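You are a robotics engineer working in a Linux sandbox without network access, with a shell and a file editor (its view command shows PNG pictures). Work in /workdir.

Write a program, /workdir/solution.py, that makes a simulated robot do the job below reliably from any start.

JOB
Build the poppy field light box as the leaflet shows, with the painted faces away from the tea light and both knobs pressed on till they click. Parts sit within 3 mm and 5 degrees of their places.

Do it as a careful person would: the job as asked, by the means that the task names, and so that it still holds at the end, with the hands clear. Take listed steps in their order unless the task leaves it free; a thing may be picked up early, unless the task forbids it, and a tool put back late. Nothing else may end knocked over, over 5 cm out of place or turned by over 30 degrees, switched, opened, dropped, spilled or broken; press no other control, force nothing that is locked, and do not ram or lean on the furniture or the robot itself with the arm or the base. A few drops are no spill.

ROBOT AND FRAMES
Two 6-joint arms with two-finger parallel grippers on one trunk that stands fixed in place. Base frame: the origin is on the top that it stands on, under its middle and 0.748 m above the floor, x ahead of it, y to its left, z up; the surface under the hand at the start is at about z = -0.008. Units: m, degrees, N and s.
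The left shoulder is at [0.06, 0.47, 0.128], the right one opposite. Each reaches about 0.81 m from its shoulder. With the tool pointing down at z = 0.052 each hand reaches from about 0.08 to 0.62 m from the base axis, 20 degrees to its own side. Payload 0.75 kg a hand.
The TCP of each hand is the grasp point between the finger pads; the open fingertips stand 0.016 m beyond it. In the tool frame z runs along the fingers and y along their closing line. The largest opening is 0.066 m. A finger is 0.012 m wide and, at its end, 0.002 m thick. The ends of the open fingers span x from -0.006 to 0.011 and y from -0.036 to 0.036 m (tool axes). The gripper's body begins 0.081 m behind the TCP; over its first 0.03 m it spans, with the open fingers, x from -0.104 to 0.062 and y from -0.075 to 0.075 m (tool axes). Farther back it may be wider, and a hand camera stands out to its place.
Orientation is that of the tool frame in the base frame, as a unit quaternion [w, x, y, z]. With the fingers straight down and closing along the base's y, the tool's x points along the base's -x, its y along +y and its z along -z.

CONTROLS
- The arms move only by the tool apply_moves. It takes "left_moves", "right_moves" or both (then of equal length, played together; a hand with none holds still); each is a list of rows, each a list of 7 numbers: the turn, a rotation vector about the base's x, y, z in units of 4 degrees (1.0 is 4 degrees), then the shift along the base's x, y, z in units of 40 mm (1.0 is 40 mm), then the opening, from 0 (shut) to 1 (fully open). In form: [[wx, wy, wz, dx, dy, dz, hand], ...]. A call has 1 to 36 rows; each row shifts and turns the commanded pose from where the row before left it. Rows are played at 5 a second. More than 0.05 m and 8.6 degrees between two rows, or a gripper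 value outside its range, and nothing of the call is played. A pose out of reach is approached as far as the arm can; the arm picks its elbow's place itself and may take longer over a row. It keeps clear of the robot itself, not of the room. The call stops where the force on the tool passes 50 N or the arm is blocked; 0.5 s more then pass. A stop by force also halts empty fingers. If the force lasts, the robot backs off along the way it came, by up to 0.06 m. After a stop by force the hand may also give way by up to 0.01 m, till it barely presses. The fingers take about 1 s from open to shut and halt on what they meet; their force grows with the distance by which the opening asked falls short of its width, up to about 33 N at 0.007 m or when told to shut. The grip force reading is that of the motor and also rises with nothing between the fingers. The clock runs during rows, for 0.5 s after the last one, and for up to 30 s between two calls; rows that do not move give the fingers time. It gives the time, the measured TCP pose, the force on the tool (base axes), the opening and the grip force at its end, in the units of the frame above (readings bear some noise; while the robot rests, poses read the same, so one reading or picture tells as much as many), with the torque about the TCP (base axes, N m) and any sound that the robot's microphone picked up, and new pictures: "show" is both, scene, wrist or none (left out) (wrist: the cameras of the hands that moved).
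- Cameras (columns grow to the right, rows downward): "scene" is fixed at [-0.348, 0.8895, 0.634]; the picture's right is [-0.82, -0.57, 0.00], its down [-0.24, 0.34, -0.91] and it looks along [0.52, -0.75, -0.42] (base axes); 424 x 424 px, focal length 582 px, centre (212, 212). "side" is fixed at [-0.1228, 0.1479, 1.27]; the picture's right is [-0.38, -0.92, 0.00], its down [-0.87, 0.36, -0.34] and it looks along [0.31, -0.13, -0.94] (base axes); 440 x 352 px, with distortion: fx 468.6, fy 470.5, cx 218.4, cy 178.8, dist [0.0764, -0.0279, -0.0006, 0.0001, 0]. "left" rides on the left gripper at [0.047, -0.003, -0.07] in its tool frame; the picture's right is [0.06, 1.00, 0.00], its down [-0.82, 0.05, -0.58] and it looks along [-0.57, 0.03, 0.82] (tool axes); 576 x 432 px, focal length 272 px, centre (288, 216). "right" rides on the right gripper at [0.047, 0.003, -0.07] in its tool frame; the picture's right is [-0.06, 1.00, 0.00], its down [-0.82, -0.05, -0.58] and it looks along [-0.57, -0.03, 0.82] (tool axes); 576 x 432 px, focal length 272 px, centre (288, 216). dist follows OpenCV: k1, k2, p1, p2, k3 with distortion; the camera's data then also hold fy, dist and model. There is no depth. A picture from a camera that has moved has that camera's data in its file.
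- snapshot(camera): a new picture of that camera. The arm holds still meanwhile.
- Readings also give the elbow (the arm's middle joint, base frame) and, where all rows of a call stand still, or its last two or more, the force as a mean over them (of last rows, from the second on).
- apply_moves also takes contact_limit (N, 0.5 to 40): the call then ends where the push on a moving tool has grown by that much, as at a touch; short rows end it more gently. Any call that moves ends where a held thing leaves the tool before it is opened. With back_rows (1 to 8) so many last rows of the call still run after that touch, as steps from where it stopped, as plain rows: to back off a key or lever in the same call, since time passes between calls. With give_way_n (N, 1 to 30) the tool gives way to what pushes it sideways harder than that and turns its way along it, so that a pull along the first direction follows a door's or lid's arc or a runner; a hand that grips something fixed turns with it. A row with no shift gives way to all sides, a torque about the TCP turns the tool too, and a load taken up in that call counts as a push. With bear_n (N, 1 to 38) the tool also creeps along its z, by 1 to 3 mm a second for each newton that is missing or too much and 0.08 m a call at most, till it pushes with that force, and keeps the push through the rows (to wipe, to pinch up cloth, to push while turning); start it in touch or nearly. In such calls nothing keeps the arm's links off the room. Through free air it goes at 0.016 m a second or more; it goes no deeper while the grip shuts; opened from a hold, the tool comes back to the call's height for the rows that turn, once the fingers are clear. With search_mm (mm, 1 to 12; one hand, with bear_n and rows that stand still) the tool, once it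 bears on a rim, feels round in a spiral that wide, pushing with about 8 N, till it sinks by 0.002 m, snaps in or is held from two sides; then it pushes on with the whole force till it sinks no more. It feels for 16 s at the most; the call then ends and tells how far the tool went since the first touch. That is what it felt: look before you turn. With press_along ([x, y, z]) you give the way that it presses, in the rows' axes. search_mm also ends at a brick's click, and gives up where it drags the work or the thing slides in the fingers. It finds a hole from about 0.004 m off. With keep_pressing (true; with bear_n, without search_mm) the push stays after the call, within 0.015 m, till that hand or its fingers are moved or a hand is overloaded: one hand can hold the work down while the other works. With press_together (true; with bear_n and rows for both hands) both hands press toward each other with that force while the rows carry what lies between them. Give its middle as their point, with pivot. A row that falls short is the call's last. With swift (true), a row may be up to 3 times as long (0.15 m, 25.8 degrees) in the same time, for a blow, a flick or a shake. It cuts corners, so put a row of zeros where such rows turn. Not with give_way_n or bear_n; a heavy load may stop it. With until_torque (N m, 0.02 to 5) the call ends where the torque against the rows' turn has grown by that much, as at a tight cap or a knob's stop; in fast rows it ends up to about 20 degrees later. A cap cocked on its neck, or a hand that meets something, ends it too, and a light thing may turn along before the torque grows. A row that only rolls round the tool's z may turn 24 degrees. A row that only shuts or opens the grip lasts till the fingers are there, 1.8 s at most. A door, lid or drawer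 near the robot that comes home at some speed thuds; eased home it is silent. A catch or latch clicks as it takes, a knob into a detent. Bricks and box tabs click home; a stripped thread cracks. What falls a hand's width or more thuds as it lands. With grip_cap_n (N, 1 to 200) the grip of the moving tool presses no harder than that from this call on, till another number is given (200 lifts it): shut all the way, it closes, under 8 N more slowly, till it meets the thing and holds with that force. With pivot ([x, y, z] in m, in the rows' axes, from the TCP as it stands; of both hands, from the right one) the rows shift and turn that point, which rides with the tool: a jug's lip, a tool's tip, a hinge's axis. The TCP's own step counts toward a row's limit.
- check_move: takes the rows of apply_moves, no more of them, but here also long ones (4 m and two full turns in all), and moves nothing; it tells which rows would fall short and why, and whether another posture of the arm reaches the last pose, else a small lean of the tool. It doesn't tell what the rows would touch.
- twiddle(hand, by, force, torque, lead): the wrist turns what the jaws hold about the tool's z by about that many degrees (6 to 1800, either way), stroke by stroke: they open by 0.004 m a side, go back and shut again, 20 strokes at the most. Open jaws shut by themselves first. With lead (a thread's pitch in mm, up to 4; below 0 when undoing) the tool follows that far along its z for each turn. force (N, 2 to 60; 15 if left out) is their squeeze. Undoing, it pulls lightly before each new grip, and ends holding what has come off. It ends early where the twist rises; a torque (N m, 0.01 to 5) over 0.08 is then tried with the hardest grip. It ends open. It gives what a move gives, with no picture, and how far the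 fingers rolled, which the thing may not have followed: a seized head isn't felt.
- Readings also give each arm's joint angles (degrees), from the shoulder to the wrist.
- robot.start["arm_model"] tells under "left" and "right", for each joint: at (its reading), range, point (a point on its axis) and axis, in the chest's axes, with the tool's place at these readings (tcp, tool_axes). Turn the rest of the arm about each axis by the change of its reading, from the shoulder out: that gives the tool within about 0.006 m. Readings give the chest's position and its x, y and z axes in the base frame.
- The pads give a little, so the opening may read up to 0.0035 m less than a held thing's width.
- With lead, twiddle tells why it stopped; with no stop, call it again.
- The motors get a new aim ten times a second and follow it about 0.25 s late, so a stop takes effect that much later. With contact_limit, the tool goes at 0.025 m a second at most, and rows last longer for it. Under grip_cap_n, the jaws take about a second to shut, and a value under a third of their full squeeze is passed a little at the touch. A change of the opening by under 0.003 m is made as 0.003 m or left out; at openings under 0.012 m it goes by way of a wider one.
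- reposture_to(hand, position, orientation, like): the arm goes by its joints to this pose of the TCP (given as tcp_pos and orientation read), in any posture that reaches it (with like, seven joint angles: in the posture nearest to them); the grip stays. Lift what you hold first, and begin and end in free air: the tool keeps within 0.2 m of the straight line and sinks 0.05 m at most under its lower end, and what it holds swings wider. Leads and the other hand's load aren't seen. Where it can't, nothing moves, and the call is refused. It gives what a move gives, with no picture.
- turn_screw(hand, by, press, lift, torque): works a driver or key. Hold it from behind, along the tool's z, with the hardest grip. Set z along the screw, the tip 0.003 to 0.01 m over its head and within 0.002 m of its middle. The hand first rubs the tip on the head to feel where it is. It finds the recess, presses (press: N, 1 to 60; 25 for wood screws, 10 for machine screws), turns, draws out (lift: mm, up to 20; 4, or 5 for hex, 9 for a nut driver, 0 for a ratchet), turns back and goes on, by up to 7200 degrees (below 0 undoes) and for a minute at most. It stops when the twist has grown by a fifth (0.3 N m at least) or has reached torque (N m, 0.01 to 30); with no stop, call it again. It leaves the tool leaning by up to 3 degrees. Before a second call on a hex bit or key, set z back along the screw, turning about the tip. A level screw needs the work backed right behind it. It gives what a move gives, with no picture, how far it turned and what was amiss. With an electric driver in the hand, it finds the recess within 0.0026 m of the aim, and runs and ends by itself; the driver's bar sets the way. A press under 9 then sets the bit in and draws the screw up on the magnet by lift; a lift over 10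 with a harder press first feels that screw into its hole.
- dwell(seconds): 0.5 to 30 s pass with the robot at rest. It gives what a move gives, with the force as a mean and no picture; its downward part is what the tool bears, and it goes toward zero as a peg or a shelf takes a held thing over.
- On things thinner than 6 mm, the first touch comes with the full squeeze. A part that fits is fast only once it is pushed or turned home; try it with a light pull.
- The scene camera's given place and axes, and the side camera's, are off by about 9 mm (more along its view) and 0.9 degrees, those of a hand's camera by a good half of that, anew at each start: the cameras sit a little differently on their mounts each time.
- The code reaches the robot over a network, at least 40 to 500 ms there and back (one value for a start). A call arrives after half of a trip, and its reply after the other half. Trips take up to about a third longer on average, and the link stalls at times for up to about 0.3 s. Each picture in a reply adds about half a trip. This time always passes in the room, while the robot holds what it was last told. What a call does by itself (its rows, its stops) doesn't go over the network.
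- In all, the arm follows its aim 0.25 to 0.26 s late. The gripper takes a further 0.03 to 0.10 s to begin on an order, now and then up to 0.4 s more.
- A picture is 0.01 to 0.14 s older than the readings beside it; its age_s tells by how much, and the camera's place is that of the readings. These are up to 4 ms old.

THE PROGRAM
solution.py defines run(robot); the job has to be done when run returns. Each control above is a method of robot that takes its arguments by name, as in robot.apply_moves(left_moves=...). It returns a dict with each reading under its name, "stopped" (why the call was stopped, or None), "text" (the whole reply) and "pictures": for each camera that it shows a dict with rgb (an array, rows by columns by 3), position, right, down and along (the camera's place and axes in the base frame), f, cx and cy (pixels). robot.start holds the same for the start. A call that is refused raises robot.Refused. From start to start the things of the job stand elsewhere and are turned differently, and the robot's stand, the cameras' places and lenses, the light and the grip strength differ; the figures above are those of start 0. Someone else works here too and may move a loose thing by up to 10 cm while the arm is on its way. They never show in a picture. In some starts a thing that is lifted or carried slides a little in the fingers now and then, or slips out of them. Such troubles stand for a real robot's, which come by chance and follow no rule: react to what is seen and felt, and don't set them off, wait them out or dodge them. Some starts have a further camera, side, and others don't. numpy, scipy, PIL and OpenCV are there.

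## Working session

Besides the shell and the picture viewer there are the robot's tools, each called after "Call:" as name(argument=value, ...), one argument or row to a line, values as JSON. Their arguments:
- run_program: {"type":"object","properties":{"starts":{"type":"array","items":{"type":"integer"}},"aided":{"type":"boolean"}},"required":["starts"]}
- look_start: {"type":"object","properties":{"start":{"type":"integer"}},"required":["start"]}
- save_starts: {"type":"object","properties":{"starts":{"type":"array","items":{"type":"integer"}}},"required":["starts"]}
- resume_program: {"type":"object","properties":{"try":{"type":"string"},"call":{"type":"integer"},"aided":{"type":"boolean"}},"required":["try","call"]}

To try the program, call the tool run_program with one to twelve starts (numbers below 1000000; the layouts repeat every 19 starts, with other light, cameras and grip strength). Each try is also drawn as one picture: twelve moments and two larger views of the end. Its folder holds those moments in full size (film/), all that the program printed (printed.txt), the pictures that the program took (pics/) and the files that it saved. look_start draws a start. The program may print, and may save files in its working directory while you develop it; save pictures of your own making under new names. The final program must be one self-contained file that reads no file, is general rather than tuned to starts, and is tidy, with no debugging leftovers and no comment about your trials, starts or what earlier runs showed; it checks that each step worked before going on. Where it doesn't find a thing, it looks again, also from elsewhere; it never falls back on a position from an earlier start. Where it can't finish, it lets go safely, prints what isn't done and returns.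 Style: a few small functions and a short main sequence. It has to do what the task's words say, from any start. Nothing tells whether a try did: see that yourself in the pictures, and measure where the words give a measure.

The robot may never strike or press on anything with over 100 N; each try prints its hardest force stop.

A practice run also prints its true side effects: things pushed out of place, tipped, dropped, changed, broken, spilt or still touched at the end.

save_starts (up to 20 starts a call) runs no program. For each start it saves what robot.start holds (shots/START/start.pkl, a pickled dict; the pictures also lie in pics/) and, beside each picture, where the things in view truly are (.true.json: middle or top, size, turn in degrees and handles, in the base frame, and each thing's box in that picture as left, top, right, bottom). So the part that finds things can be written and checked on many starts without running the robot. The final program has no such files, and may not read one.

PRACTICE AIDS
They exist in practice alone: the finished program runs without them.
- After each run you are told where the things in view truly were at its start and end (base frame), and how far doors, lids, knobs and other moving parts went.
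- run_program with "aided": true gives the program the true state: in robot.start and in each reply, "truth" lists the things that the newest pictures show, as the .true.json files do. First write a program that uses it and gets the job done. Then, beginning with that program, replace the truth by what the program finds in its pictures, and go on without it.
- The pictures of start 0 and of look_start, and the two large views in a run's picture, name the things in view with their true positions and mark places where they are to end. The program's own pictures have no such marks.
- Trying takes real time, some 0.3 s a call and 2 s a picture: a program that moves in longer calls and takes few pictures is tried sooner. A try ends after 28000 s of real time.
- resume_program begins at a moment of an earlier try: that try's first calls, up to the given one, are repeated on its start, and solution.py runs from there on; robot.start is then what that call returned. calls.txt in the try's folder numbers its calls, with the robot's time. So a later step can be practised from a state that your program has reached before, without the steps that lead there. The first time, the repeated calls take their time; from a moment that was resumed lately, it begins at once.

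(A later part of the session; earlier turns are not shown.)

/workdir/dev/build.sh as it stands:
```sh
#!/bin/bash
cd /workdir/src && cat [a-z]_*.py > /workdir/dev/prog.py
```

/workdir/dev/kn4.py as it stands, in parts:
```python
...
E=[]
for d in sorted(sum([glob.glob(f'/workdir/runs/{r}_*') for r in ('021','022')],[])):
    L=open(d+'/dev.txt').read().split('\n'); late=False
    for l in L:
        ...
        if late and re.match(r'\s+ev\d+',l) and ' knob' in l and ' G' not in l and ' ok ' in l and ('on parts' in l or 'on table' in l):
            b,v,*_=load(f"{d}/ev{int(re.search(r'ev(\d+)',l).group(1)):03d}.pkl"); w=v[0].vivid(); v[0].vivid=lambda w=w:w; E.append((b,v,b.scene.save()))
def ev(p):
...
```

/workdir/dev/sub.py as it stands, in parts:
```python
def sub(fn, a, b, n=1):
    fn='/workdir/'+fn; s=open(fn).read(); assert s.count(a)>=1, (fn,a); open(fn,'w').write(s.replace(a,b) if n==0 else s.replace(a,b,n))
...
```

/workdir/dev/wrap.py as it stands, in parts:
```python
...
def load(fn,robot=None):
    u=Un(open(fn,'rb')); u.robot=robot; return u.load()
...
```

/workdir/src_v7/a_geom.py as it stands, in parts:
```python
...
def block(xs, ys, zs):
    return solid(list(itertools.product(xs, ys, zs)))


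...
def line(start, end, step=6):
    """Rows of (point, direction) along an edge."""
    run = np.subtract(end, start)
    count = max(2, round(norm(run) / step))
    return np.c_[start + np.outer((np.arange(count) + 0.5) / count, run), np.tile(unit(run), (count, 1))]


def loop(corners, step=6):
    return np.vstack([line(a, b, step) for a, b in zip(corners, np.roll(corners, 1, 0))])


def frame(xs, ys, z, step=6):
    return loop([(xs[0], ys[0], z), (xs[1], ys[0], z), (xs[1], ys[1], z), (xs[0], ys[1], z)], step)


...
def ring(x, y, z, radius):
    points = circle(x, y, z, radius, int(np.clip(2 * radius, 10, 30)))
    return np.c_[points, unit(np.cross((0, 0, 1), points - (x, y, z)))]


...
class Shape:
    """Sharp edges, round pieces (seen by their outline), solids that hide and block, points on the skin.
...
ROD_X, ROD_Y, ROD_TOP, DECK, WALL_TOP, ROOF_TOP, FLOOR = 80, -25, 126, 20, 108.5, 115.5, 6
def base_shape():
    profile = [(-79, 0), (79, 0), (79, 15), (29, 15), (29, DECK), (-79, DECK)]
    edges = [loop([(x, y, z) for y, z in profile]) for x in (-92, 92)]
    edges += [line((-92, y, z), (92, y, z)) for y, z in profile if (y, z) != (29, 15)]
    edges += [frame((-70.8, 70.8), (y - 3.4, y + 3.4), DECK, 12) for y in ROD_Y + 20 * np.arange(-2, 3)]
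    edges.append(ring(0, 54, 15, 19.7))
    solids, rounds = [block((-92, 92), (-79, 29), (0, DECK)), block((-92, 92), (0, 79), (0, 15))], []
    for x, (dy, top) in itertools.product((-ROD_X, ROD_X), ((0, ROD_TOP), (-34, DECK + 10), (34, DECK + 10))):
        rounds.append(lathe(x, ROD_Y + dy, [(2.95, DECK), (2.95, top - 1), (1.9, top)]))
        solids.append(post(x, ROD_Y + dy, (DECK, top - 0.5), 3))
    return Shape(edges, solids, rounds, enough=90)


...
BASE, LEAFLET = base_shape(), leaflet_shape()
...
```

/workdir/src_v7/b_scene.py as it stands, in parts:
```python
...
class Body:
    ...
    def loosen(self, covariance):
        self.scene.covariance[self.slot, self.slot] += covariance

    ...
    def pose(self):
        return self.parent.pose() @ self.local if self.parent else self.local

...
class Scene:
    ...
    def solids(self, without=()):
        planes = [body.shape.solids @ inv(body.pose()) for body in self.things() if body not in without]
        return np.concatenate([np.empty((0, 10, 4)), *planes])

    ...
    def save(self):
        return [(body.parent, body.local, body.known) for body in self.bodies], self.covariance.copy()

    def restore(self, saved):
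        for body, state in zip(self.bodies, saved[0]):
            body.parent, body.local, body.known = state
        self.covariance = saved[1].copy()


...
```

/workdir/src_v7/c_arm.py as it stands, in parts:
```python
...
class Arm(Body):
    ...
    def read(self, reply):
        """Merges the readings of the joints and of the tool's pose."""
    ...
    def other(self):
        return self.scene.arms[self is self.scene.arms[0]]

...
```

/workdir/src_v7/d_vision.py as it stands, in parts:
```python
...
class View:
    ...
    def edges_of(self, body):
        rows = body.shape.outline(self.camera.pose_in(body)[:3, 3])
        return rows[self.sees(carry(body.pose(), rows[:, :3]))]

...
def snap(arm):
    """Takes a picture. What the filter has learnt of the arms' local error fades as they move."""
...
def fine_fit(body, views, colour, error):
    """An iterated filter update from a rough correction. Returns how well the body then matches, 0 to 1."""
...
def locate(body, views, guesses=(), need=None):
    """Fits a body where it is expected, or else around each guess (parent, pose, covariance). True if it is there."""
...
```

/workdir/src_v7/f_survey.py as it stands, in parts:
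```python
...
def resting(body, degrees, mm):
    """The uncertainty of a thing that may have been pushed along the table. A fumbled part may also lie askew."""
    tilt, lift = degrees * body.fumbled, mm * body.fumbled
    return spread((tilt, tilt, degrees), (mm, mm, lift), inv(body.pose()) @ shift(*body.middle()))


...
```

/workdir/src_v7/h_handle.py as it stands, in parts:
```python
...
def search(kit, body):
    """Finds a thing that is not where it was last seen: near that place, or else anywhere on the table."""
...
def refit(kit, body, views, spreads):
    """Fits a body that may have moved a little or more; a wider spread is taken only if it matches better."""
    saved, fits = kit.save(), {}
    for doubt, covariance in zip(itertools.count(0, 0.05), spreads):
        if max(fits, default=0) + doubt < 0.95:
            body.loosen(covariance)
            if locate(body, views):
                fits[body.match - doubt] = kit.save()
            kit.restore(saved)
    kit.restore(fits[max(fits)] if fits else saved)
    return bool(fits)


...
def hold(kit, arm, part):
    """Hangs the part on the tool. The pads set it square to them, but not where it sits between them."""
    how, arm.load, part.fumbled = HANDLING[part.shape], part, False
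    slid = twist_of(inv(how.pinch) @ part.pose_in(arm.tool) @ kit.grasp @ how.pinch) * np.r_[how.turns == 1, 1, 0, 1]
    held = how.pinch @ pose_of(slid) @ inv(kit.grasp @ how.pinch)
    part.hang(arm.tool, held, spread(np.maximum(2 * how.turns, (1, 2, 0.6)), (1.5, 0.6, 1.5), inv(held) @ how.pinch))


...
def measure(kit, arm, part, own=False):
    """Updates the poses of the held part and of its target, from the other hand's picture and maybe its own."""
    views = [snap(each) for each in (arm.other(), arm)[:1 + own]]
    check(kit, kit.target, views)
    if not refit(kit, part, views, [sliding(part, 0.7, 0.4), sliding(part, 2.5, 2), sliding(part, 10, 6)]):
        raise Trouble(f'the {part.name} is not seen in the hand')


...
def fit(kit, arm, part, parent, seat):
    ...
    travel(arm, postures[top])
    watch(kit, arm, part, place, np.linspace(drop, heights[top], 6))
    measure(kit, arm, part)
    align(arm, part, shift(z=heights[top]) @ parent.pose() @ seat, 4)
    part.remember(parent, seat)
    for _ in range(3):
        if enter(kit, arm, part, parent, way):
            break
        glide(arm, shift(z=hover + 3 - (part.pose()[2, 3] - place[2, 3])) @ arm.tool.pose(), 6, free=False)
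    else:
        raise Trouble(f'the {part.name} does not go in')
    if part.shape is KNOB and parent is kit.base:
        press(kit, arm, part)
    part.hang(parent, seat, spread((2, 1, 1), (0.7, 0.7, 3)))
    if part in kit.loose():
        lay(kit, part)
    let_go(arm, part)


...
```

View /workdir/dev/m.png

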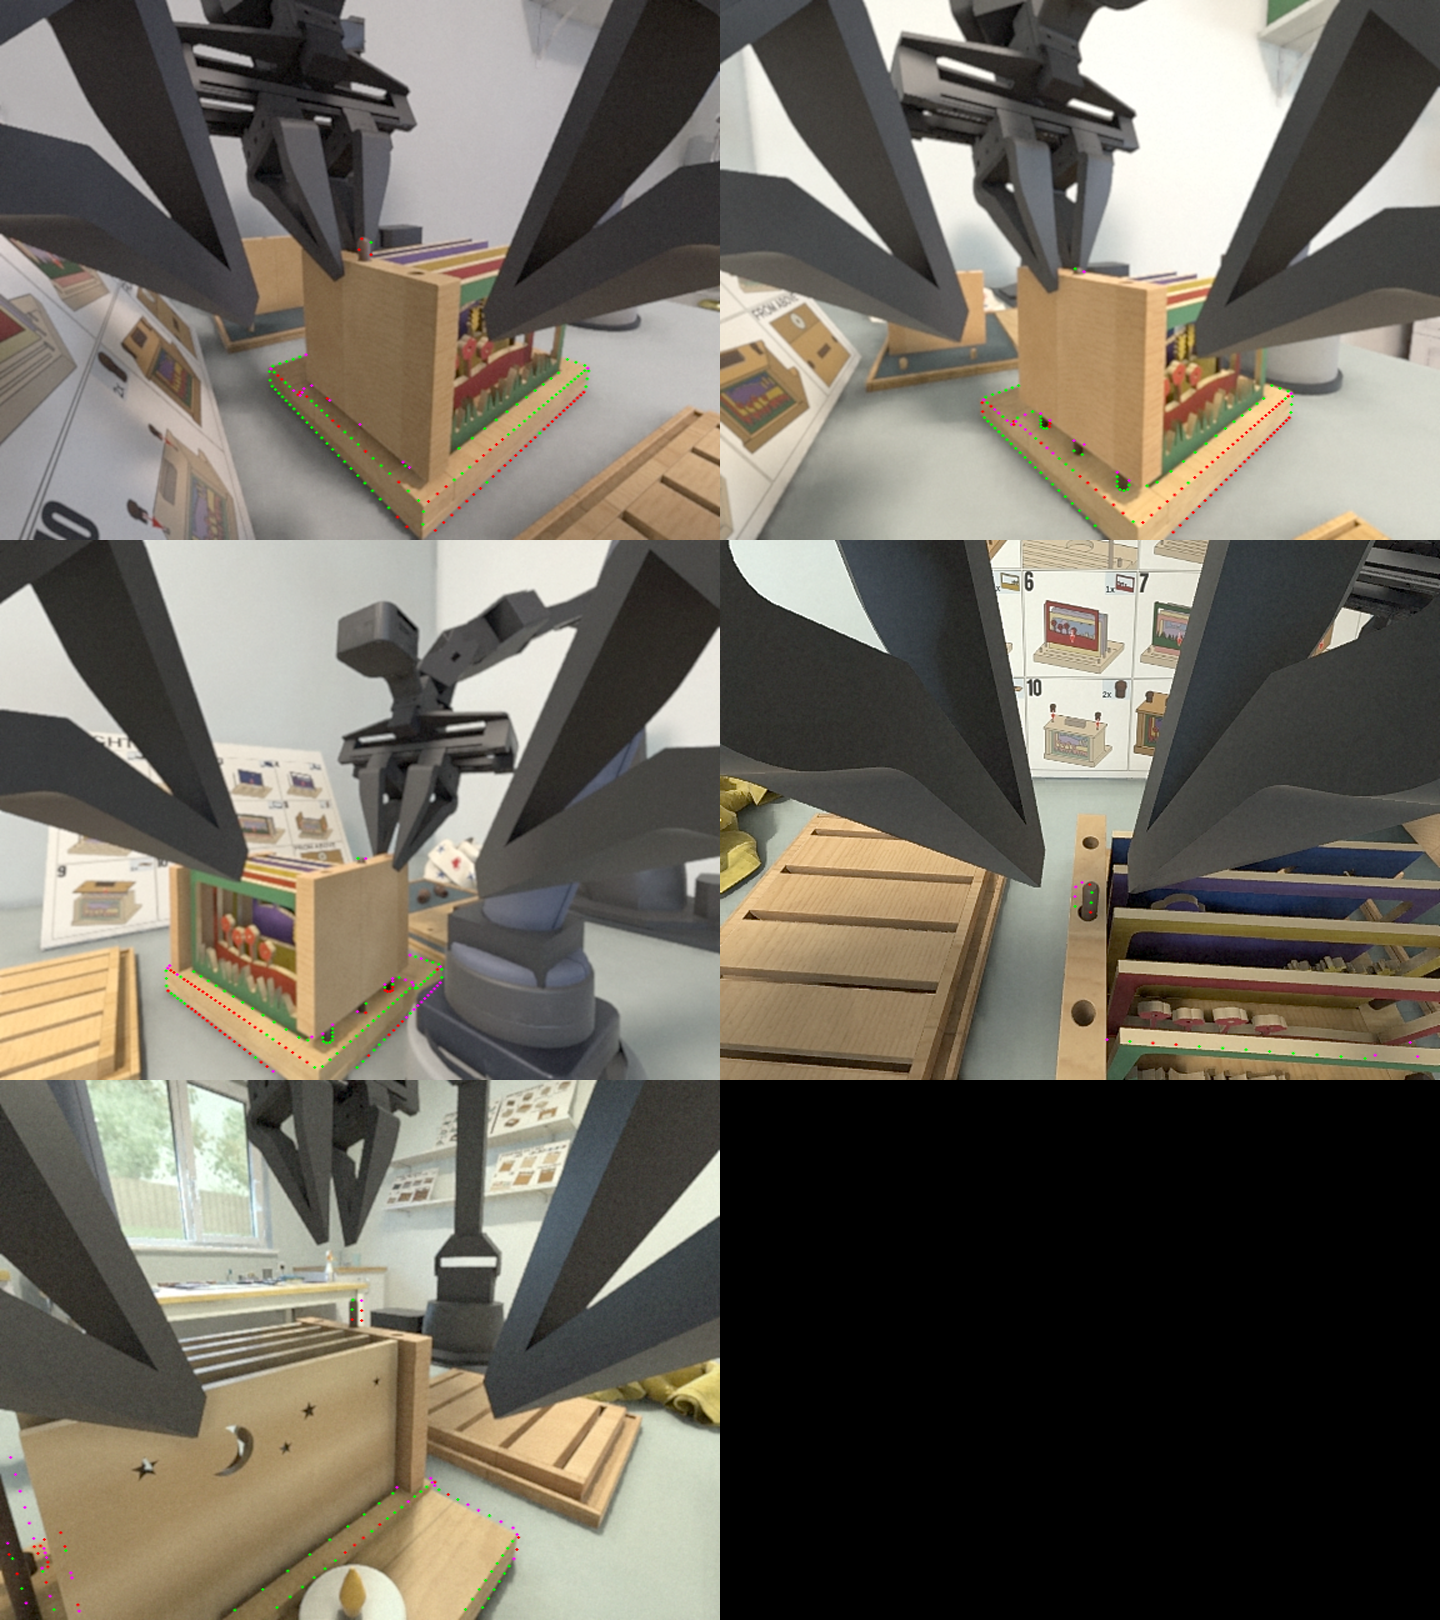

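```bash
cd /workdir/dev; cat > bs1.py <<'EOF'
from wrap import *
import glob,re,random
E=[]; random.seed(1)
for d in sorted(sum([glob.glob(f'/workdir/runs/{r}_*') for r in ('025','022')],[])):
    L=[l for l in open(d+'/dev.txt').read().split('STEP 0')[1].split('\n') if re.match(r'\s+ev\d+ c\d+ [lr]  \S+ +base',l)]
    for l in random.sample(L,4):
        b,v,*_=load(f"{d}/ev{int(re.search(r'ev(\d+)',l).group(1)):03d}.pkl")
        if len(v[0].edges_of(b))>100 and locate(b,v,need=.5): v[0].cache={}; b.loosen(resting(b,.25,.4)); E.append((b,v,b.scene.save()))
def shape(p):
    X0,X1,F0,F1,B0,B1,S,Z0,Z1,Z2,G=p
    prof=[(X0,-F0,Z0),(X0,B0,Z0),(X1,B1,Z1),(X1,29,15),(X1,S,Z2),(X1,-F1,Z2)]
    edges=[loop([(s*x,y,z) for x,y,z in prof]) for s in(-1,1)]
    edges+=[line((-x,y,z),(x,y,z)) for x,y,z in prof if (y,z)!=(29,15)]
    edges += [frame((-70.8, 70.8), (y - G, y + G), DECK, 12) for y in ROD_Y + 20 * np.arange(-2, 3)]
    edges.append(ring(0, 0+54, 15, 19.7)); BASE.edges=np.vstack(edges)
    BASE.solids[0]=block((-91.3,91.3),(-78.3,28.3),(0,19.4)); BASE.solids[1]=block((-91.3,91.3),(0,78.3),(0,14.4))
def ev(p):
    shape(p); m=[]
    for b,v,s in E:
        b.scene.restore(s); m.append(fine_fit(b,v,None,np.zeros(len(s[1]))))
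    return np.array(m)
p=np.array([92,92,79,79,79,79,29,0,15,20,3.4]); m=ev(p); print(len(E),m.mean(),np.sort(m)[:4])
for rep in range(2):
  for i in range(11):
    for d in (-.3,.3):
        q=p.copy(); q[i]+=d; n=ev(q)
        if n.mean()>m.mean()+.001: p,m=q,n; print(q,'%.3f'%n.mean(),np.sort(n)[:4].round(2),flush=True); break
EOF
OMP_NUM_THREADS=1 python bs1.py
```

```text
70 0.8480544485762147 [0.56 0.65 0.71 0.72]
[91.7 92.  79.  79.  79.  79.  29.   0.  15.  20.   3.4] 0.852 [0.55 0.68 0.71 0.72]
[91.7 92.  78.7 79.  79.  79.  29.   0.  15.  20.   3.4] 0.854 [0.58 0.73 0.74 0.76]
[91.7 92.  78.7 79.3 79.  79.  29.   0.  15.  20.   3.4] 0.857 [0.61 0.74 0.76 0.77]
[91.7 92.  78.7 79.3 78.7 79.  29.   0.  15.  20.   3.4] 0.860 [0.61 0.73 0.76 0.77]
[91.7 92.  78.7 79.3 78.7 79.  29.   0.3 15.  20.   3.4] 0.866 [0.64 0.72 0.76 0.76]
[91.4 92.  78.7 79.3 78.7 79.  29.   0.3 15.  20.   3.4] 0.869 [0.65 0.73 0.76 0.78]
[91.4 92.  78.7 79.3 78.7 79.  29.   0.6 15.  20.   3.4] 0.873 [0.7  0.72 0.75 0.77]
```

```bash
cd /workdir/dev; python - <<'EOF'
from sub import *
sub('src/a_geom.py',"""    profile = [(-79, 0), (79, 0), (79, 15), (29, 15), (29, DECK), (-79, DECK)]
    edges = [loop([(x, y, z) for y, z in profile]) for x in (-92, 92)]
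    edges += [line((-92, y, z), (92, y, z)) for y, z in profile if (y, z) != (29, 15)]
""","""    profile = [(91.5, -78.6, 0.5), (91.5, 78.6, 0.5), (92, 79, 15), (92, 29, 15), (92, 29, DECK), (92, -79.2, DECK)]
    edges = [loop([(side * x, y, z) for x, y, z in profile]) for side in (-1, 1)]
    edges += [line((-x, y, z), (x, y, z)) for x, y, z in profile if (y, z) != (29, 15)]
""")
sub('src/a_geom.py',"""    solids, rounds = [block((-92, 92), (-79, 29), (0, DECK)), block((-92, 92), (0, 79), (0, 15))], []
""","""    solids, rounds = [block((-91.6, 91.6), (-78.7, y), (0, z)) for y, z in ((29, DECK), (78.7, 15))], []
""")
sub('src/a_geom.py',"return Shape(edges, solids, rounds, enough=90)","return Shape(edges, solids, rounds, need=0.57, enough=90)")
sub('src/h_handle.py',"zip(itertools.count(0, 0.05), spreads)","zip((0, 0.05, 0.2), spreads)")
sub('src/h_handle.py',"""    views = [snap(each) for each in (arm.other(), arm)[:1 + own]]
""","""    views = [snap(arm.other())]
    if own or len(views[0].edges_of(part)) < 15:
        views.append(snap(arm))
""")
sub('src/h_handle.py',"""@ arm.tool.pose(), 6, free=False)
    else:""","""@ arm.tool.pose(), 6, free=False)
        hold(kit, arm, part)
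    else:""")
EOF
bash build.sh; grep -h " base .*G\|G[0-9]* .* base \[" ../runs/02[125]_*/dev.txt ../runs/019_*/dev.txt | sed 's/.*\(ok \|BAD\).*match \(....\).*/\1 \2/' | sort | uniq -c | head -30; grep -h " BAD base" ../runs/02[125]_*/dev.txt ../runs/019_*/dev.txt | sed 's/.*match \(....\).*/\1/' | sort | tr '\n' ' '
```

```text
      1 BAD 0.21
      1 BAD 0.36
      1 BAD 0.46
      1 BAD 0.48
      1 BAD 0.51
      1 BAD 0.58
      1 BAD 0.66
      1 BAD 0.67
      1 BAD 0.69
      1 ok  0.72
      3 ok  0.79
      1 ok  0.81
      1 ok  0.82
      2 ok  0.84
      5 ok  0.85
      2 ok  0.88
      3 ok  0.89
      4 ok  0.90
      4 ok  0.91
      5 ok  0.92
      7 ok  0.93
     10 ok  0.94
      9 ok  0.95
      3 ok  0.96
      1 ok  0.97
      1 ok  0.98
0.21 0.28 0.29 0.30 0.31 0.31 0.35 0.36 0.39 0.39 0.40 0.42 0.43 0.43 0.46 0.46 0.48 0.51 0.53 0.55 0.55 0.55 0.55 0.56 0.56 0.57 0.57 0.57 0.58 0.61 0.61 0.62 0.66 0.67 0.69 
```

```bash
cd /workdir && ls && ls src dev && wc -l dev/prog.py solution.py && awk 'length>120' dev/prog.py
```

```text
dev
pics
runs
shots
solution.py
src
src_v1
src_v2
src_v3
src_v4
src_v5
src_v6
src_v7
start0
dev:
Vbase.pkl
Vknob.pkl
Vtray.pkl
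__pycache__
an1.py
an10.py
an11.py
an2.py
an20.py
an21.py
an22.py
an3.py
an4.py
an5.py
an6.py
an7.py
an8.py
an9.py
ba.py
ba_base.py
ba_base2.py
ba_knob.py
ba_parts.py
ba_rack.py
brief.py
brief.sh
bs1.py
build.sh
cfg.json
colours.pkl
crop.py
dbg.py
ev.py
exp1.py
jd.py
jdata.py
joints.py
kin.py
kn.py
kn2.py
kn3.py
kn4.py
kp.py
lib0.py
m.png
m1.png
m2.png
m2.py
mon.sh
mont.py
mstat.py
o1.txt
o2.txt
off34.py
off34b.py
ped.py
prog.py
replay.py
sim.py
sol_wrap.py
stiff.py
sub.py
survey.py
survey.txt
t1.py
t10.py
t11.py
t12.py
t2.py
t3.py
t4.py
t5.py
t6.py
t7.py
t8.py
t9.py
views_007_start0.pkl
views_007_start5.pkl
views_008_start0.pkl
views_008_start4.pkl
views_008_start7.pkl
whomoved.py
wrap.py

src:
a_geom.py
b_scene.py
c_arm.py
d_vision.py
e_motion.py
f_survey.py
g_job.py
h_handle.py
z_main.py
  1641 dev/prog.py
  1638 solution.py
  3279 total
```

```bash
cd /workdir && bash dev/build.sh; diff solution.py dev/prog.py
```

```text
181,183c181,183
<     profile = [(-79, 0), (79, 0), (79, 15), (29, 15), (29, DECK), (-79, DECK)]
<     edges = [loop([(x, y, z) for y, z in profile]) for x in (-92, 92)]
<     edges += [line((-92, y, z), (92, y, z)) for y, z in profile if (y, z) != (29, 15)]
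---
>     profile = [(91.5, -78.6, 0.5), (91.5, 78.6, 0.5), (92, 79, 15), (92, 29, 15), (92, 29, DECK), (92, -79.2, DECK)]
>     edges = [loop([(side * x, y, z) for x, y, z in profile]) for side in (-1, 1)]
>     edges += [line((-x, y, z), (x, y, z)) for x, y, z in profile if (y, z) != (29, 15)]
186c186
<     solids, rounds = [block((-92, 92), (-79, 29), (0, DECK)), block((-92, 92), (0, 79), (0, 15))], []
---
>     solids, rounds = [block((-91.6, 91.6), (-78.7, y), (0, z)) for y, z in ((29, DECK), (78.7, 15))], []
190c190
<     return Shape(edges, solids, rounds, enough=90)
---
>     return Shape(edges, solids, rounds, need=0.57, enough=90)
1291c1291
<     for doubt, covariance in zip(itertools.count(0, 0.05), spreads):
---
>     for doubt, covariance in zip((0, 0.05, 0.2), spreads):
1385c1385,1387
<     views = [snap(each) for each in (arm.other(), arm)[:1 + own]]
---
>     views = [snap(arm.other())]
>     if own or len(views[0].edges_of(part)) < 15:
>         views.append(snap(arm))
1460a1463
>         hold(kit, arm, part)
```

```bash
cd /workdir && sed -n 1,420p dev/prog.py
```

```text
"""Builds the poppy field light box with two arms and their hand cameras.

Every part is found by fitting its edges in the hand cameras' pictures. One Kalman filter holds the poses of all
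things and the arms' calibration. While one hand fits a part, the other hand's camera watches it.
Lengths are in mm, angles in degrees, poses are 4 x 4 matrices and twists are (rotation in radians, shift).
"""
import copy
import itertools
import re

import cv2
import numpy as np
from numpy.linalg import inv, norm
from scipy.optimize import linear_sum_assignment
from scipy.spatial import ConvexHull
from scipy.spatial.distance import cdist
from scipy.spatial.transform import Rotation

RNG = np.random.default_rng(0)
X, Y, Z = 0, 1, 2


class Trouble(Exception):
    """A step did not work."""


SETBACKS = Trouble, ValueError  # numpy and scipy raise the latter where a fit breaks down


# ---------------------------------------------------------------- poses

def shift(x=0.0, y=0.0, z=0.0):
    pose = np.eye(4)
    pose[:3, 3] = x, y, z
    return pose


def turn(axis, degrees):
    angle = np.radians(degrees)
    pose = np.tile(np.eye(4), np.shape(angle) + (1, 1))
    i, j = (axis + 1) % 3, (axis + 2) % 3
    pose[..., i, i] = pose[..., j, j] = np.cos(angle)
    pose[..., j, i], pose[..., i, j] = np.sin(angle), -np.sin(angle)
    return pose


def carry(pose, points):
    return points @ pose[..., :3, :3].swapaxes(-1, -2) + pose[..., None, :3, 3]


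def pose_of(twist):
    pose = np.tile(np.eye(4), twist.shape[:-1] + (1, 1))
    pose[..., :3, :3], pose[..., :3, 3] = Rotation.from_rotvec(twist[..., :3]).as_matrix(), twist[..., 3:]
    return pose


def twist_of(pose):
    return np.concatenate([Rotation.from_matrix(pose[..., :3, :3]).as_rotvec(), pose[..., :3, 3]], -1)


def adjoint(pose):
    rotation = pose[:3, :3]
    return np.block([[rotation, np.zeros((3, 3))], [np.cross(pose[:3, 3], rotation.T).T, rotation]])


def spread(degrees, mm, about=np.eye(4)):
    """Covariance of a pose that is uncertain by these turns and shifts in the frame `about`."""
    root = adjoint(about) * np.r_[np.radians(degrees) * np.ones(3), np.array(mm) * np.ones(3)]
    return root @ root.T


def unit(vectors):
    return vectors / (norm(vectors, axis=-1, keepdims=True) + 1e-9)


def heading(pose):
    return np.degrees(np.arctan2(pose[1, 0], pose[0, 0]))


DOWN = turn(Y, 180)


# ---------------------------------------------------------------- shapes

def solid(corners):
    """The ten planes (some repeated) that bound a convex solid."""
    return np.resize(np.unique(ConvexHull(corners).equations.round(5), axis=0), (10, 4))


def block(xs, ys, zs):
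    return solid(list(itertools.product(xs, ys, zs)))


def circle(x, y, z, radius, count):
    angle = (np.arange(count) + 0.5) * 2 * np.pi / count
    return np.stack([x + radius * np.cos(angle), y + radius * np.sin(angle), z + 0 * angle], 1)


def post(x, y, zs, radius):
    return solid(np.vstack([circle(x, y, z, radius, 8) for z in zs]))


def line(start, end, step=6):
    """Rows of (point, direction) along an edge."""
    run = np.subtract(end, start)
    count = max(2, round(norm(run) / step))
    return np.c_[start + np.outer((np.arange(count) + 0.5) / count, run), np.tile(unit(run), (count, 1))]


def loop(corners, step=6):
    return np.vstack([line(a, b, step) for a, b in zip(corners, np.roll(corners, 1, 0))])


def frame(xs, ys, z, step=6):
    return loop([(xs[0], ys[0], z), (xs[1], ys[0], z), (xs[1], ys[1], z), (xs[0], ys[1], z)], step)


def box(xs, ys, zs, step=6):
    uprights = [line((x, y, zs[0]), (x, y, zs[1]), step) for x in xs for y in ys]
    return np.vstack([frame(xs, ys, z, step) for z in zs] + uprights)


def ring(x, y, z, radius):
    points = circle(x, y, z, radius, int(np.clip(2 * radius, 10, 30)))
    return np.c_[points, unit(np.cross((0, 0, 1), points - (x, y, z)))]


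def lathe(x, y, profile):
    return np.vstack([circle(x, y, z, radius, 36) for radius, z in profile])


def grid(xs, ys, zs, step=18):
    axes = [np.linspace(a, b, int(np.ceil((b - a) / step)) + 1) for a, b in (xs, ys, zs)]
    return np.array(list(itertools.product(*axes)))


class Shape:
    """Sharp edges, round pieces (seen by their outline), solids that hide and block, points on the skin.

    A picture shows it well with `enough` edge samples, and it counts as found where the share `need` of them match.
    """

    def __init__(self, edges, solids, rounds=(), skin=None, colour='wood', core=None, need=0.62, enough=60):
        self.edges, self.solids, self.rounds = np.vstack([np.empty((0, 6)), *edges]), np.array(solids), rounds
        self.skin, self.colour, self.need, self.enough = skin, colour, need, enough
        points = np.vstack([self.edges[:, :3], *rounds])
        self.middle = (points.min(0) + points.max(0)) / 2
        self.core = core if core is not None else self.middle + 0.6 * (self.edges[::8, :3] - self.middle)

    def outline(self, eye):
        """Edge samples as seen from the eye, hidden ones included. A shape without edges shows only its contour."""
        rows = [self.edges]
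        for points in self.rounds:
            ray = unit(points.mean(0) - eye)
            rim = points[cv2.convexHull(flattened(points, eye, ray), returnPoints=False)[:, 0]]
            rim = np.vstack([rim, rim[:1]])
            runs = np.diff(rim, axis=0)
            seen = norm(np.cross(runs, ray), axis=1)
            marks = np.r_[0, np.cumsum(seen)]
            at = np.arange(0.5, marks[-1], np.clip(marks[-1] / 36, 2, 6))
            piece = np.searchsorted(marks, at) - 1
            share = (at - marks[piece]) / seen[piece]
            rows.append(np.c_[rim[piece] + share[:, None] * runs[piece], unit(runs[piece])])
        rows = np.vstack(rows)
        for points in self.rounds * (not len(self.edges)):
            hull, samples = cv2.convexHull(flattened(points, eye, ray)), flattened(rows[:, :3], eye, ray)
            rows = rows[[cv2.pointPolygonTest(hull, at, True) < 0.2 for at in samples.tolist()]]
        return rows


def flattened(points, eye, ray):
    """The points in perspective, at about their true scale."""
    across, depths = unit(np.cross(ray, (0.01, 0.02, 1))), (points - eye) @ ray
    return np.float32((points - eye) @ np.stack([across, np.cross(ray, across)], 1) * norm(eye) / depths[:, None])


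ROD_X, ROD_Y, ROD_TOP, DECK, WALL_TOP, ROOF_TOP, FLOOR = 80, -25, 126, 20, 108.5, 115.5, 6


def base_shape():
    profile = [(91.5, -78.6, 0.5), (91.5, 78.6, 0.5), (92, 79, 15), (92, 29, 15), (92, 29, DECK), (92, -79.2, DECK)]
    edges = [loop([(side * x, y, z) for x, y, z in profile]) for side in (-1, 1)]
    edges += [line((-x, y, z), (x, y, z)) for x, y, z in profile if (y, z) != (29, 15)]
    edges += [frame((-70.8, 70.8), (y - 3.4, y + 3.4), DECK, 12) for y in ROD_Y + 20 * np.arange(-2, 3)]
    edges.append(ring(0, 54, 15, 19.7))
    solids, rounds = [block((-91.6, 91.6), (-78.7, y), (0, z)) for y, z in ((29, DECK), (78.7, 15))], []
    for x, (dy, top) in itertools.product((-ROD_X, ROD_X), ((0, ROD_TOP), (-34, DECK + 10), (34, DECK + 10))):
        rounds.append(lathe(x, ROD_Y + dy, [(2.95, DECK), (2.95, top - 1), (1.9, top)]))
        solids.append(post(x, ROD_Y + dy, (DECK, top - 0.5), 3))
    return Shape(edges, solids, rounds, need=0.57, enough=90)


def board_shape(x, y, edges=(), solids=()):
    edges = [box((-x, x), (-y, y), (0, 9.5), 9), frame((4 - x, x - 4), (4 - y, y - 4), 9.5, 9), *edges]
    rims = [block((s * x, s * (x - 4)), (-y, y), (0, 9.5)) for s in (1, -1)]
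    rims += [block((-x, x), (s * y, s * (y - 4)), (0, 9.5)) for s in (1, -1)]
    return Shape(edges, [block((-x, x), (-y, y), (0, FLOOR)), *rims, *solids], colour=None)


def slab_shape(x, y, height, holes=(), colour='wood', edges=(), solids=()):
    size = (-x, x), (-y, y), (0, height)
    edges = [box(*size), *[ring(*hole, height, 3.7) for hole in holes], *edges]
    return Shape(edges, [block(*size), *solids], skin=grid(*size), colour=colour)


def leaflet_shape():
    """The leaning sheet, its prop and the room's wall behind it."""
    sheet = carry(turn(X, -30), np.array([(-212, 0, 0), (212, 0, 0), (212, 0, 305), (-212, 0, 305)]))
    solids = [solid(np.vstack([sheet, [(-212, 193, 0), (212, 193, 0)]])), block((-900, 900), (215, 900), (0, 1500))]
    return Shape([loop(sheet, 10)], solids, colour='white', enough=80)


BASE, LEAFLET = base_shape(), leaflet_shape()
TRAY = board_shape(115, 130, solids=[post(x, y, (0, FLOOR + 10), 3.5) for x in (-82, -30) for y in (34, 102)])
SLOTS = 36 * np.arange(-2, 3)
RACK = board_shape(90, 100, [frame((-78, 78), (-88, 88), 17.7, 9)], [block((-78, 78), (-88, 88), (0, 17.7))])
FULL_RACK = Shape([RACK.edges, *[box((-70, 70), (y - 2, y + 2), (FLOOR, FLOOR + 100)) for y in SLOTS]],
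                  [*RACK.solids, *[block((-70, 70), (y - 2, y + 2), (FLOOR, FLOOR + 100)) for y in SLOTS]],
                  colour=None, enough=150)
PANEL = slab_shape(70, 2, 100, colour=None)
WALL = slab_shape(52, 7, WALL_TOP - DECK, [(-34, 0), (0, 0), (34, 0)])
ROOF = slab_shape(92, 54, 7, [(-ROD_X, 0), (ROD_X, 0)], edges=[frame((-33, 33), (-8, 8), 7)],
                  solids=[block((-33, 33), (-8, 8), (7, 24))])
ROOF.rounds = [np.vstack([grid((-33, 33), (-8, 8), (7, 23), 99), grid((-31, 31), (-6, 6), (25, 25), 99)])]
LIGHT = Shape([ring(0, 0, 18.5, 18.6)], [post(0, 0, (0, 18), 19.5), post(0, 0, (18, 33), 4)],
              [lathe(0, 0, [(18.9, 0.3), (18.9, 18)]), lathe(0, 0, [(3, 19), (4.6, 24), (4, 28), (0.4, 37)])],
              lathe(0, 0, [(19, 0), (19, 18)])[::4], 'white', circle(0, 0, 18.5, 13, 12), 0.55, 45)
KNOB = Shape([], [post(0, 0, (0, 13), 8), post(0, 0, (12.7, 23), 9.6)],
             [lathe(0, 0, [(7, 0), (7.7, 0.7), (7.7, 14)]),
              lathe(0, 0, [(8.5, 12.5), (9.75, 16.5), (8.9, 22), (5, 24.4), (1, 25)])],
             lathe(0, 0, [(8, 0), (10, 17), (5, 25)])[::6], 'brown',
             np.vstack([circle(0, 0, z, 3.5, 4) for z in (4, 9, 15, 20)]), 0.6, 25)


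# ---------------------------------------------------------------- what is known of the room

class Body:
    """A frame that hangs on a parent frame. Its error is six numbers of the scene's filter."""

    def __init__(self, scene, name, shape=None, parent=None, local=np.eye(4), covariance=None):
        self.scene, self.name, self.shape, self.known = scene, name, shape, shape is None
        self.places, self.fumbled = {}, False
        self.slot = slice(6 * len(scene.bodies), 6 * len(scene.bodies) + 6)
        scene.bodies.append(self)
        scene.covariance = np.pad(scene.covariance, (0, 6))
        self.hang(parent, local, np.zeros((6, 6)) if covariance is None else covariance)

    def hang(self, parent, local, covariance):
        self.parent, self.local = parent, local
        self.scene.covariance[self.slot] = self.scene.covariance[:, self.slot] = 0
        self.scene.covariance[self.slot, self.slot] = covariance

    def remember(self, parent, local):
        """Notes a place at which to look for it first."""
        self.places['seat' if parent.shape is BASE else 'home'] = parent, local

    def loosen(self, covariance):
        self.scene.covariance[self.slot, self.slot] += covariance

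    def correct(self, error):
        self.local = self.local @ pose_of(error)

    def pose(self):
        return self.parent.pose() @ self.local if self.parent else self.local

    def middle(self):
        return carry(self.pose(), self.shape.middle[None])[0]

    def pose_in(self, other):
        return inv(other.pose()) @ self.pose()

    def jacobian(self):
        """From the filter's errors to this frame's twist in the room."""
        rows = self.parent.jacobian() if self.parent else np.zeros((6, len(self.scene.covariance)))
        rows[:, self.slot] += adjoint(self.pose())
        return rows


class Scene:
    def __init__(self):
        self.bodies, self.arms, self.covariance, self.unseen = [], [], np.zeros((0, 0)), []
        self.part, self.clicked, self.changes = None, set(), 0
        self.table = Body(self, 'table', None, None, shift(z=-6), spread(0, (0, 0, 5)))
        self.tray = Body(self, 'parts board', TRAY)

    def listen(self, reply):
        """A click is put down to the part that is being worked on."""
        if re.search('heard:.*(snap|click)', reply['text']) and self.part and self.part.shape is KNOB:
            self.clicked.add(self.part)

    def things(self):
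        return [body for body in self.bodies if body.shape and body.known]

    def loose(self):
        """The parts that are known to lie about."""
        return [body for body in self.things()
                if body.shape.skin is not None and body.parent in (self.table, self.tray)]

    def solids(self, without=()):
        planes = [body.shape.solids @ inv(body.pose()) for body in self.things() if body not in without]
        return np.concatenate([np.empty((0, 10, 4)), *planes])

    def correct(self, error):
        for body in self.bodies:
            body.correct(error[body.slot])

    def save(self):
        return [(body.parent, body.local, body.known) for body in self.bodies], self.covariance.copy()

    def restore(self, saved):
        for body, state in zip(self.bodies, saved[0]):
            body.parent, body.local, body.known = state
        self.covariance = saved[1].copy()


def hidden(points, eye, solids, skin=0.4):
    """Whether the ray from the eye to each point passes through a solid."""
    start = solids @ np.r_[eye, 1] + skin
    rate = solids[..., :3] @ (points - eye).T + 1e-9
    cut = -start[..., None] / rate
    enter, leave = np.where(rate < 0, cut, 0).max(1), np.where(rate > 0, cut, 1).min(1)
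    return (np.maximum(enter, 0) < np.minimum(leave, 1)).any(0)


def distance(points, solids):
    """From each point to the nearest solid (a lower bound near its corners)."""
    gaps = points.reshape(-1, 3) @ solids[..., :3].reshape(-1, 3).T + solids[..., 3].ravel()
    return gaps.reshape(*points.shape[:-1], -1, 10).max(-1).min(-1)


# ---------------------------------------------------------------- arms

JOINT_AXES = Z, Y, Y, Z, Y, Z
LINKS = [np.eye(4), shift(60, 0, 300), shift(z=300), np.eye(4), shift(z=199.7), np.eye(4)]
LOWEST = np.array([-60, -20, 27, -110, 15, -168])
HIGHEST = np.array([130, 66, 150, 110, 120, 168])
TIP = 16
WOBBLE = spread(0.15, 0.6)
SAG = np.array([0, 0.16, 0.1, 0.3, 0.2, 0])
GIVE = np.array([0.2, 0.22, 0.19, 0.4, 0.4, 0.4])
HAND_BALLS = np.array([(0, y, -96, 22) for y in range(-60, 61, 30)]
                      + [(47, 0, -75, 16), (28, 0, -82, 12), (-45, 0, -130, 25), (-75, 0, -125, 35)]
                      + [(0, 0, z, 36) for z in (-130, -165, -205)])
HAND_SOLIDS = np.array([block((-22, 22), (-76, 76), (-112, -80)), block((-105, 30), (-28, 28), (-230, -100))])


def finger_size(z):
    """Half the width and the thickness of a finger at a place along the tool."""
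    return 6 + 0.37 * (TIP - z), 2 + 0.32 * (TIP - z)


def hand_balls(opening):
    balls = [(x * (half - thick / 2), y * (opening + thick) / 2, z, thick / 2)
             for z in (TIP - 1, 9, 1, -10, -25, -48) for half, thick in [finger_size(z)]
             for x in (-1, 0, 1) for y in (-1, 1)]
    return np.vstack([balls, HAND_BALLS + (0, 0, 0, 5)])


def finger_solid(side):
    return solid([(x * (half + 1.5), side * y, z) for z in (TIP + 1, -62) for half, thick in [finger_size(z)]
                  for x in (-1, 1) for y in (0, thick + 1.5)])


FINGERS = {side: finger_solid(side) for side in (1, -1)}


class Arm(Body):
    """An arm's flange. Its six errors in the filter are the offsets of the joint readings, held in `local`."""

    def __init__(self, scene, robot, side):
        self.robot, self.side, self.sign = robot, side, 1 if side == 'left' else -1
        self.senses = np.array([-self.sign, 1, 1, -self.sign, 1, -self.sign])
        self.root = shift(60, 470 * self.sign, 128)
        stand = Body(scene, side + ' stand', None, None, np.eye(4), spread(0.3, 3.5, self.root))
        super().__init__(scene, side, None, stand, np.zeros(6), np.eye(6) * 2.3 ** 2)
        self.tool = Body(scene, side + ' tool', None, self, np.eye(4), WOBBLE)
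        self.read(robot.start)
        picture = robot.start['pictures'][side]
        mount = np.eye(4)
        mount[:3, :3] = Rotation.from_matrix(np.array([picture[k] for k in ('right', 'down', 'along')]).T).as_matrix()
        mount[:3, 3] = np.array(picture['position']) * 1000
        self.camera = Body(scene, side + ' camera', None, self.tool, inv(self.links(self.q)[-1]) @ mount,
                           spread(0.5, 3.5))
        self.aim, self.grip, self.looked_from, self.load, self.claims = self.q, self.opening, self.q, None, []
        self.drift = np.zeros(6)
        scene.arms.append(self)

    def links(self, angles):
        """The nominal pose of each joint, the last being the tool's."""
        pose, poses = self.root, []
        for j, axis in enumerate(JOINT_AXES):
            poses.append(pose @ turn(axis, self.senses[j] * angles[..., j]))
            pose = poses[-1] @ LINKS[j]
        return poses

    def screws(self, angles):
        """The twist in the room for one degree of each joint."""
        poses = self.links(angles)
        axes = np.array([pose[:3, axis] * sense for pose, axis, sense in zip(poses, JOINT_AXES, self.senses)])
        return np.radians(np.c_[axes, np.cross([pose[:3, 3] for pose in poses], axes)].T)

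    def levers(self, angles, point):
        """The torque on each joint (N m) for one newton that presses down on a point."""
        screws = self.screws(angles)
        return -np.degrees(np.cross(screws[:3].T, point[:3])[:, 2] + screws[5]) / 1000

    def softness(self, angles):
        """How far each joint's aim has to lead against the arm's weight, and how much more against friction."""
        poses = self.links(angles)
        load = sum(-weight * self.levers(angles, poses[joint] @ centre) * (np.arange(6) <= joint)
                   for joint, weight, centre in ((1, 8, (30, 0, 150, 1)), (2, 7, (0, 0, 150, 1)),
                                                 (5, 10, (-20, 0, -120, 1))))
        return SAG * load + self.drift, np.maximum(0.17, 0.1 + 0.085 * abs(load))

    def correct(self, error):
        self.local = self.local + error

    def pose(self):
        return self.parent.local @ self.links(self.q + self.local)[-1]
```

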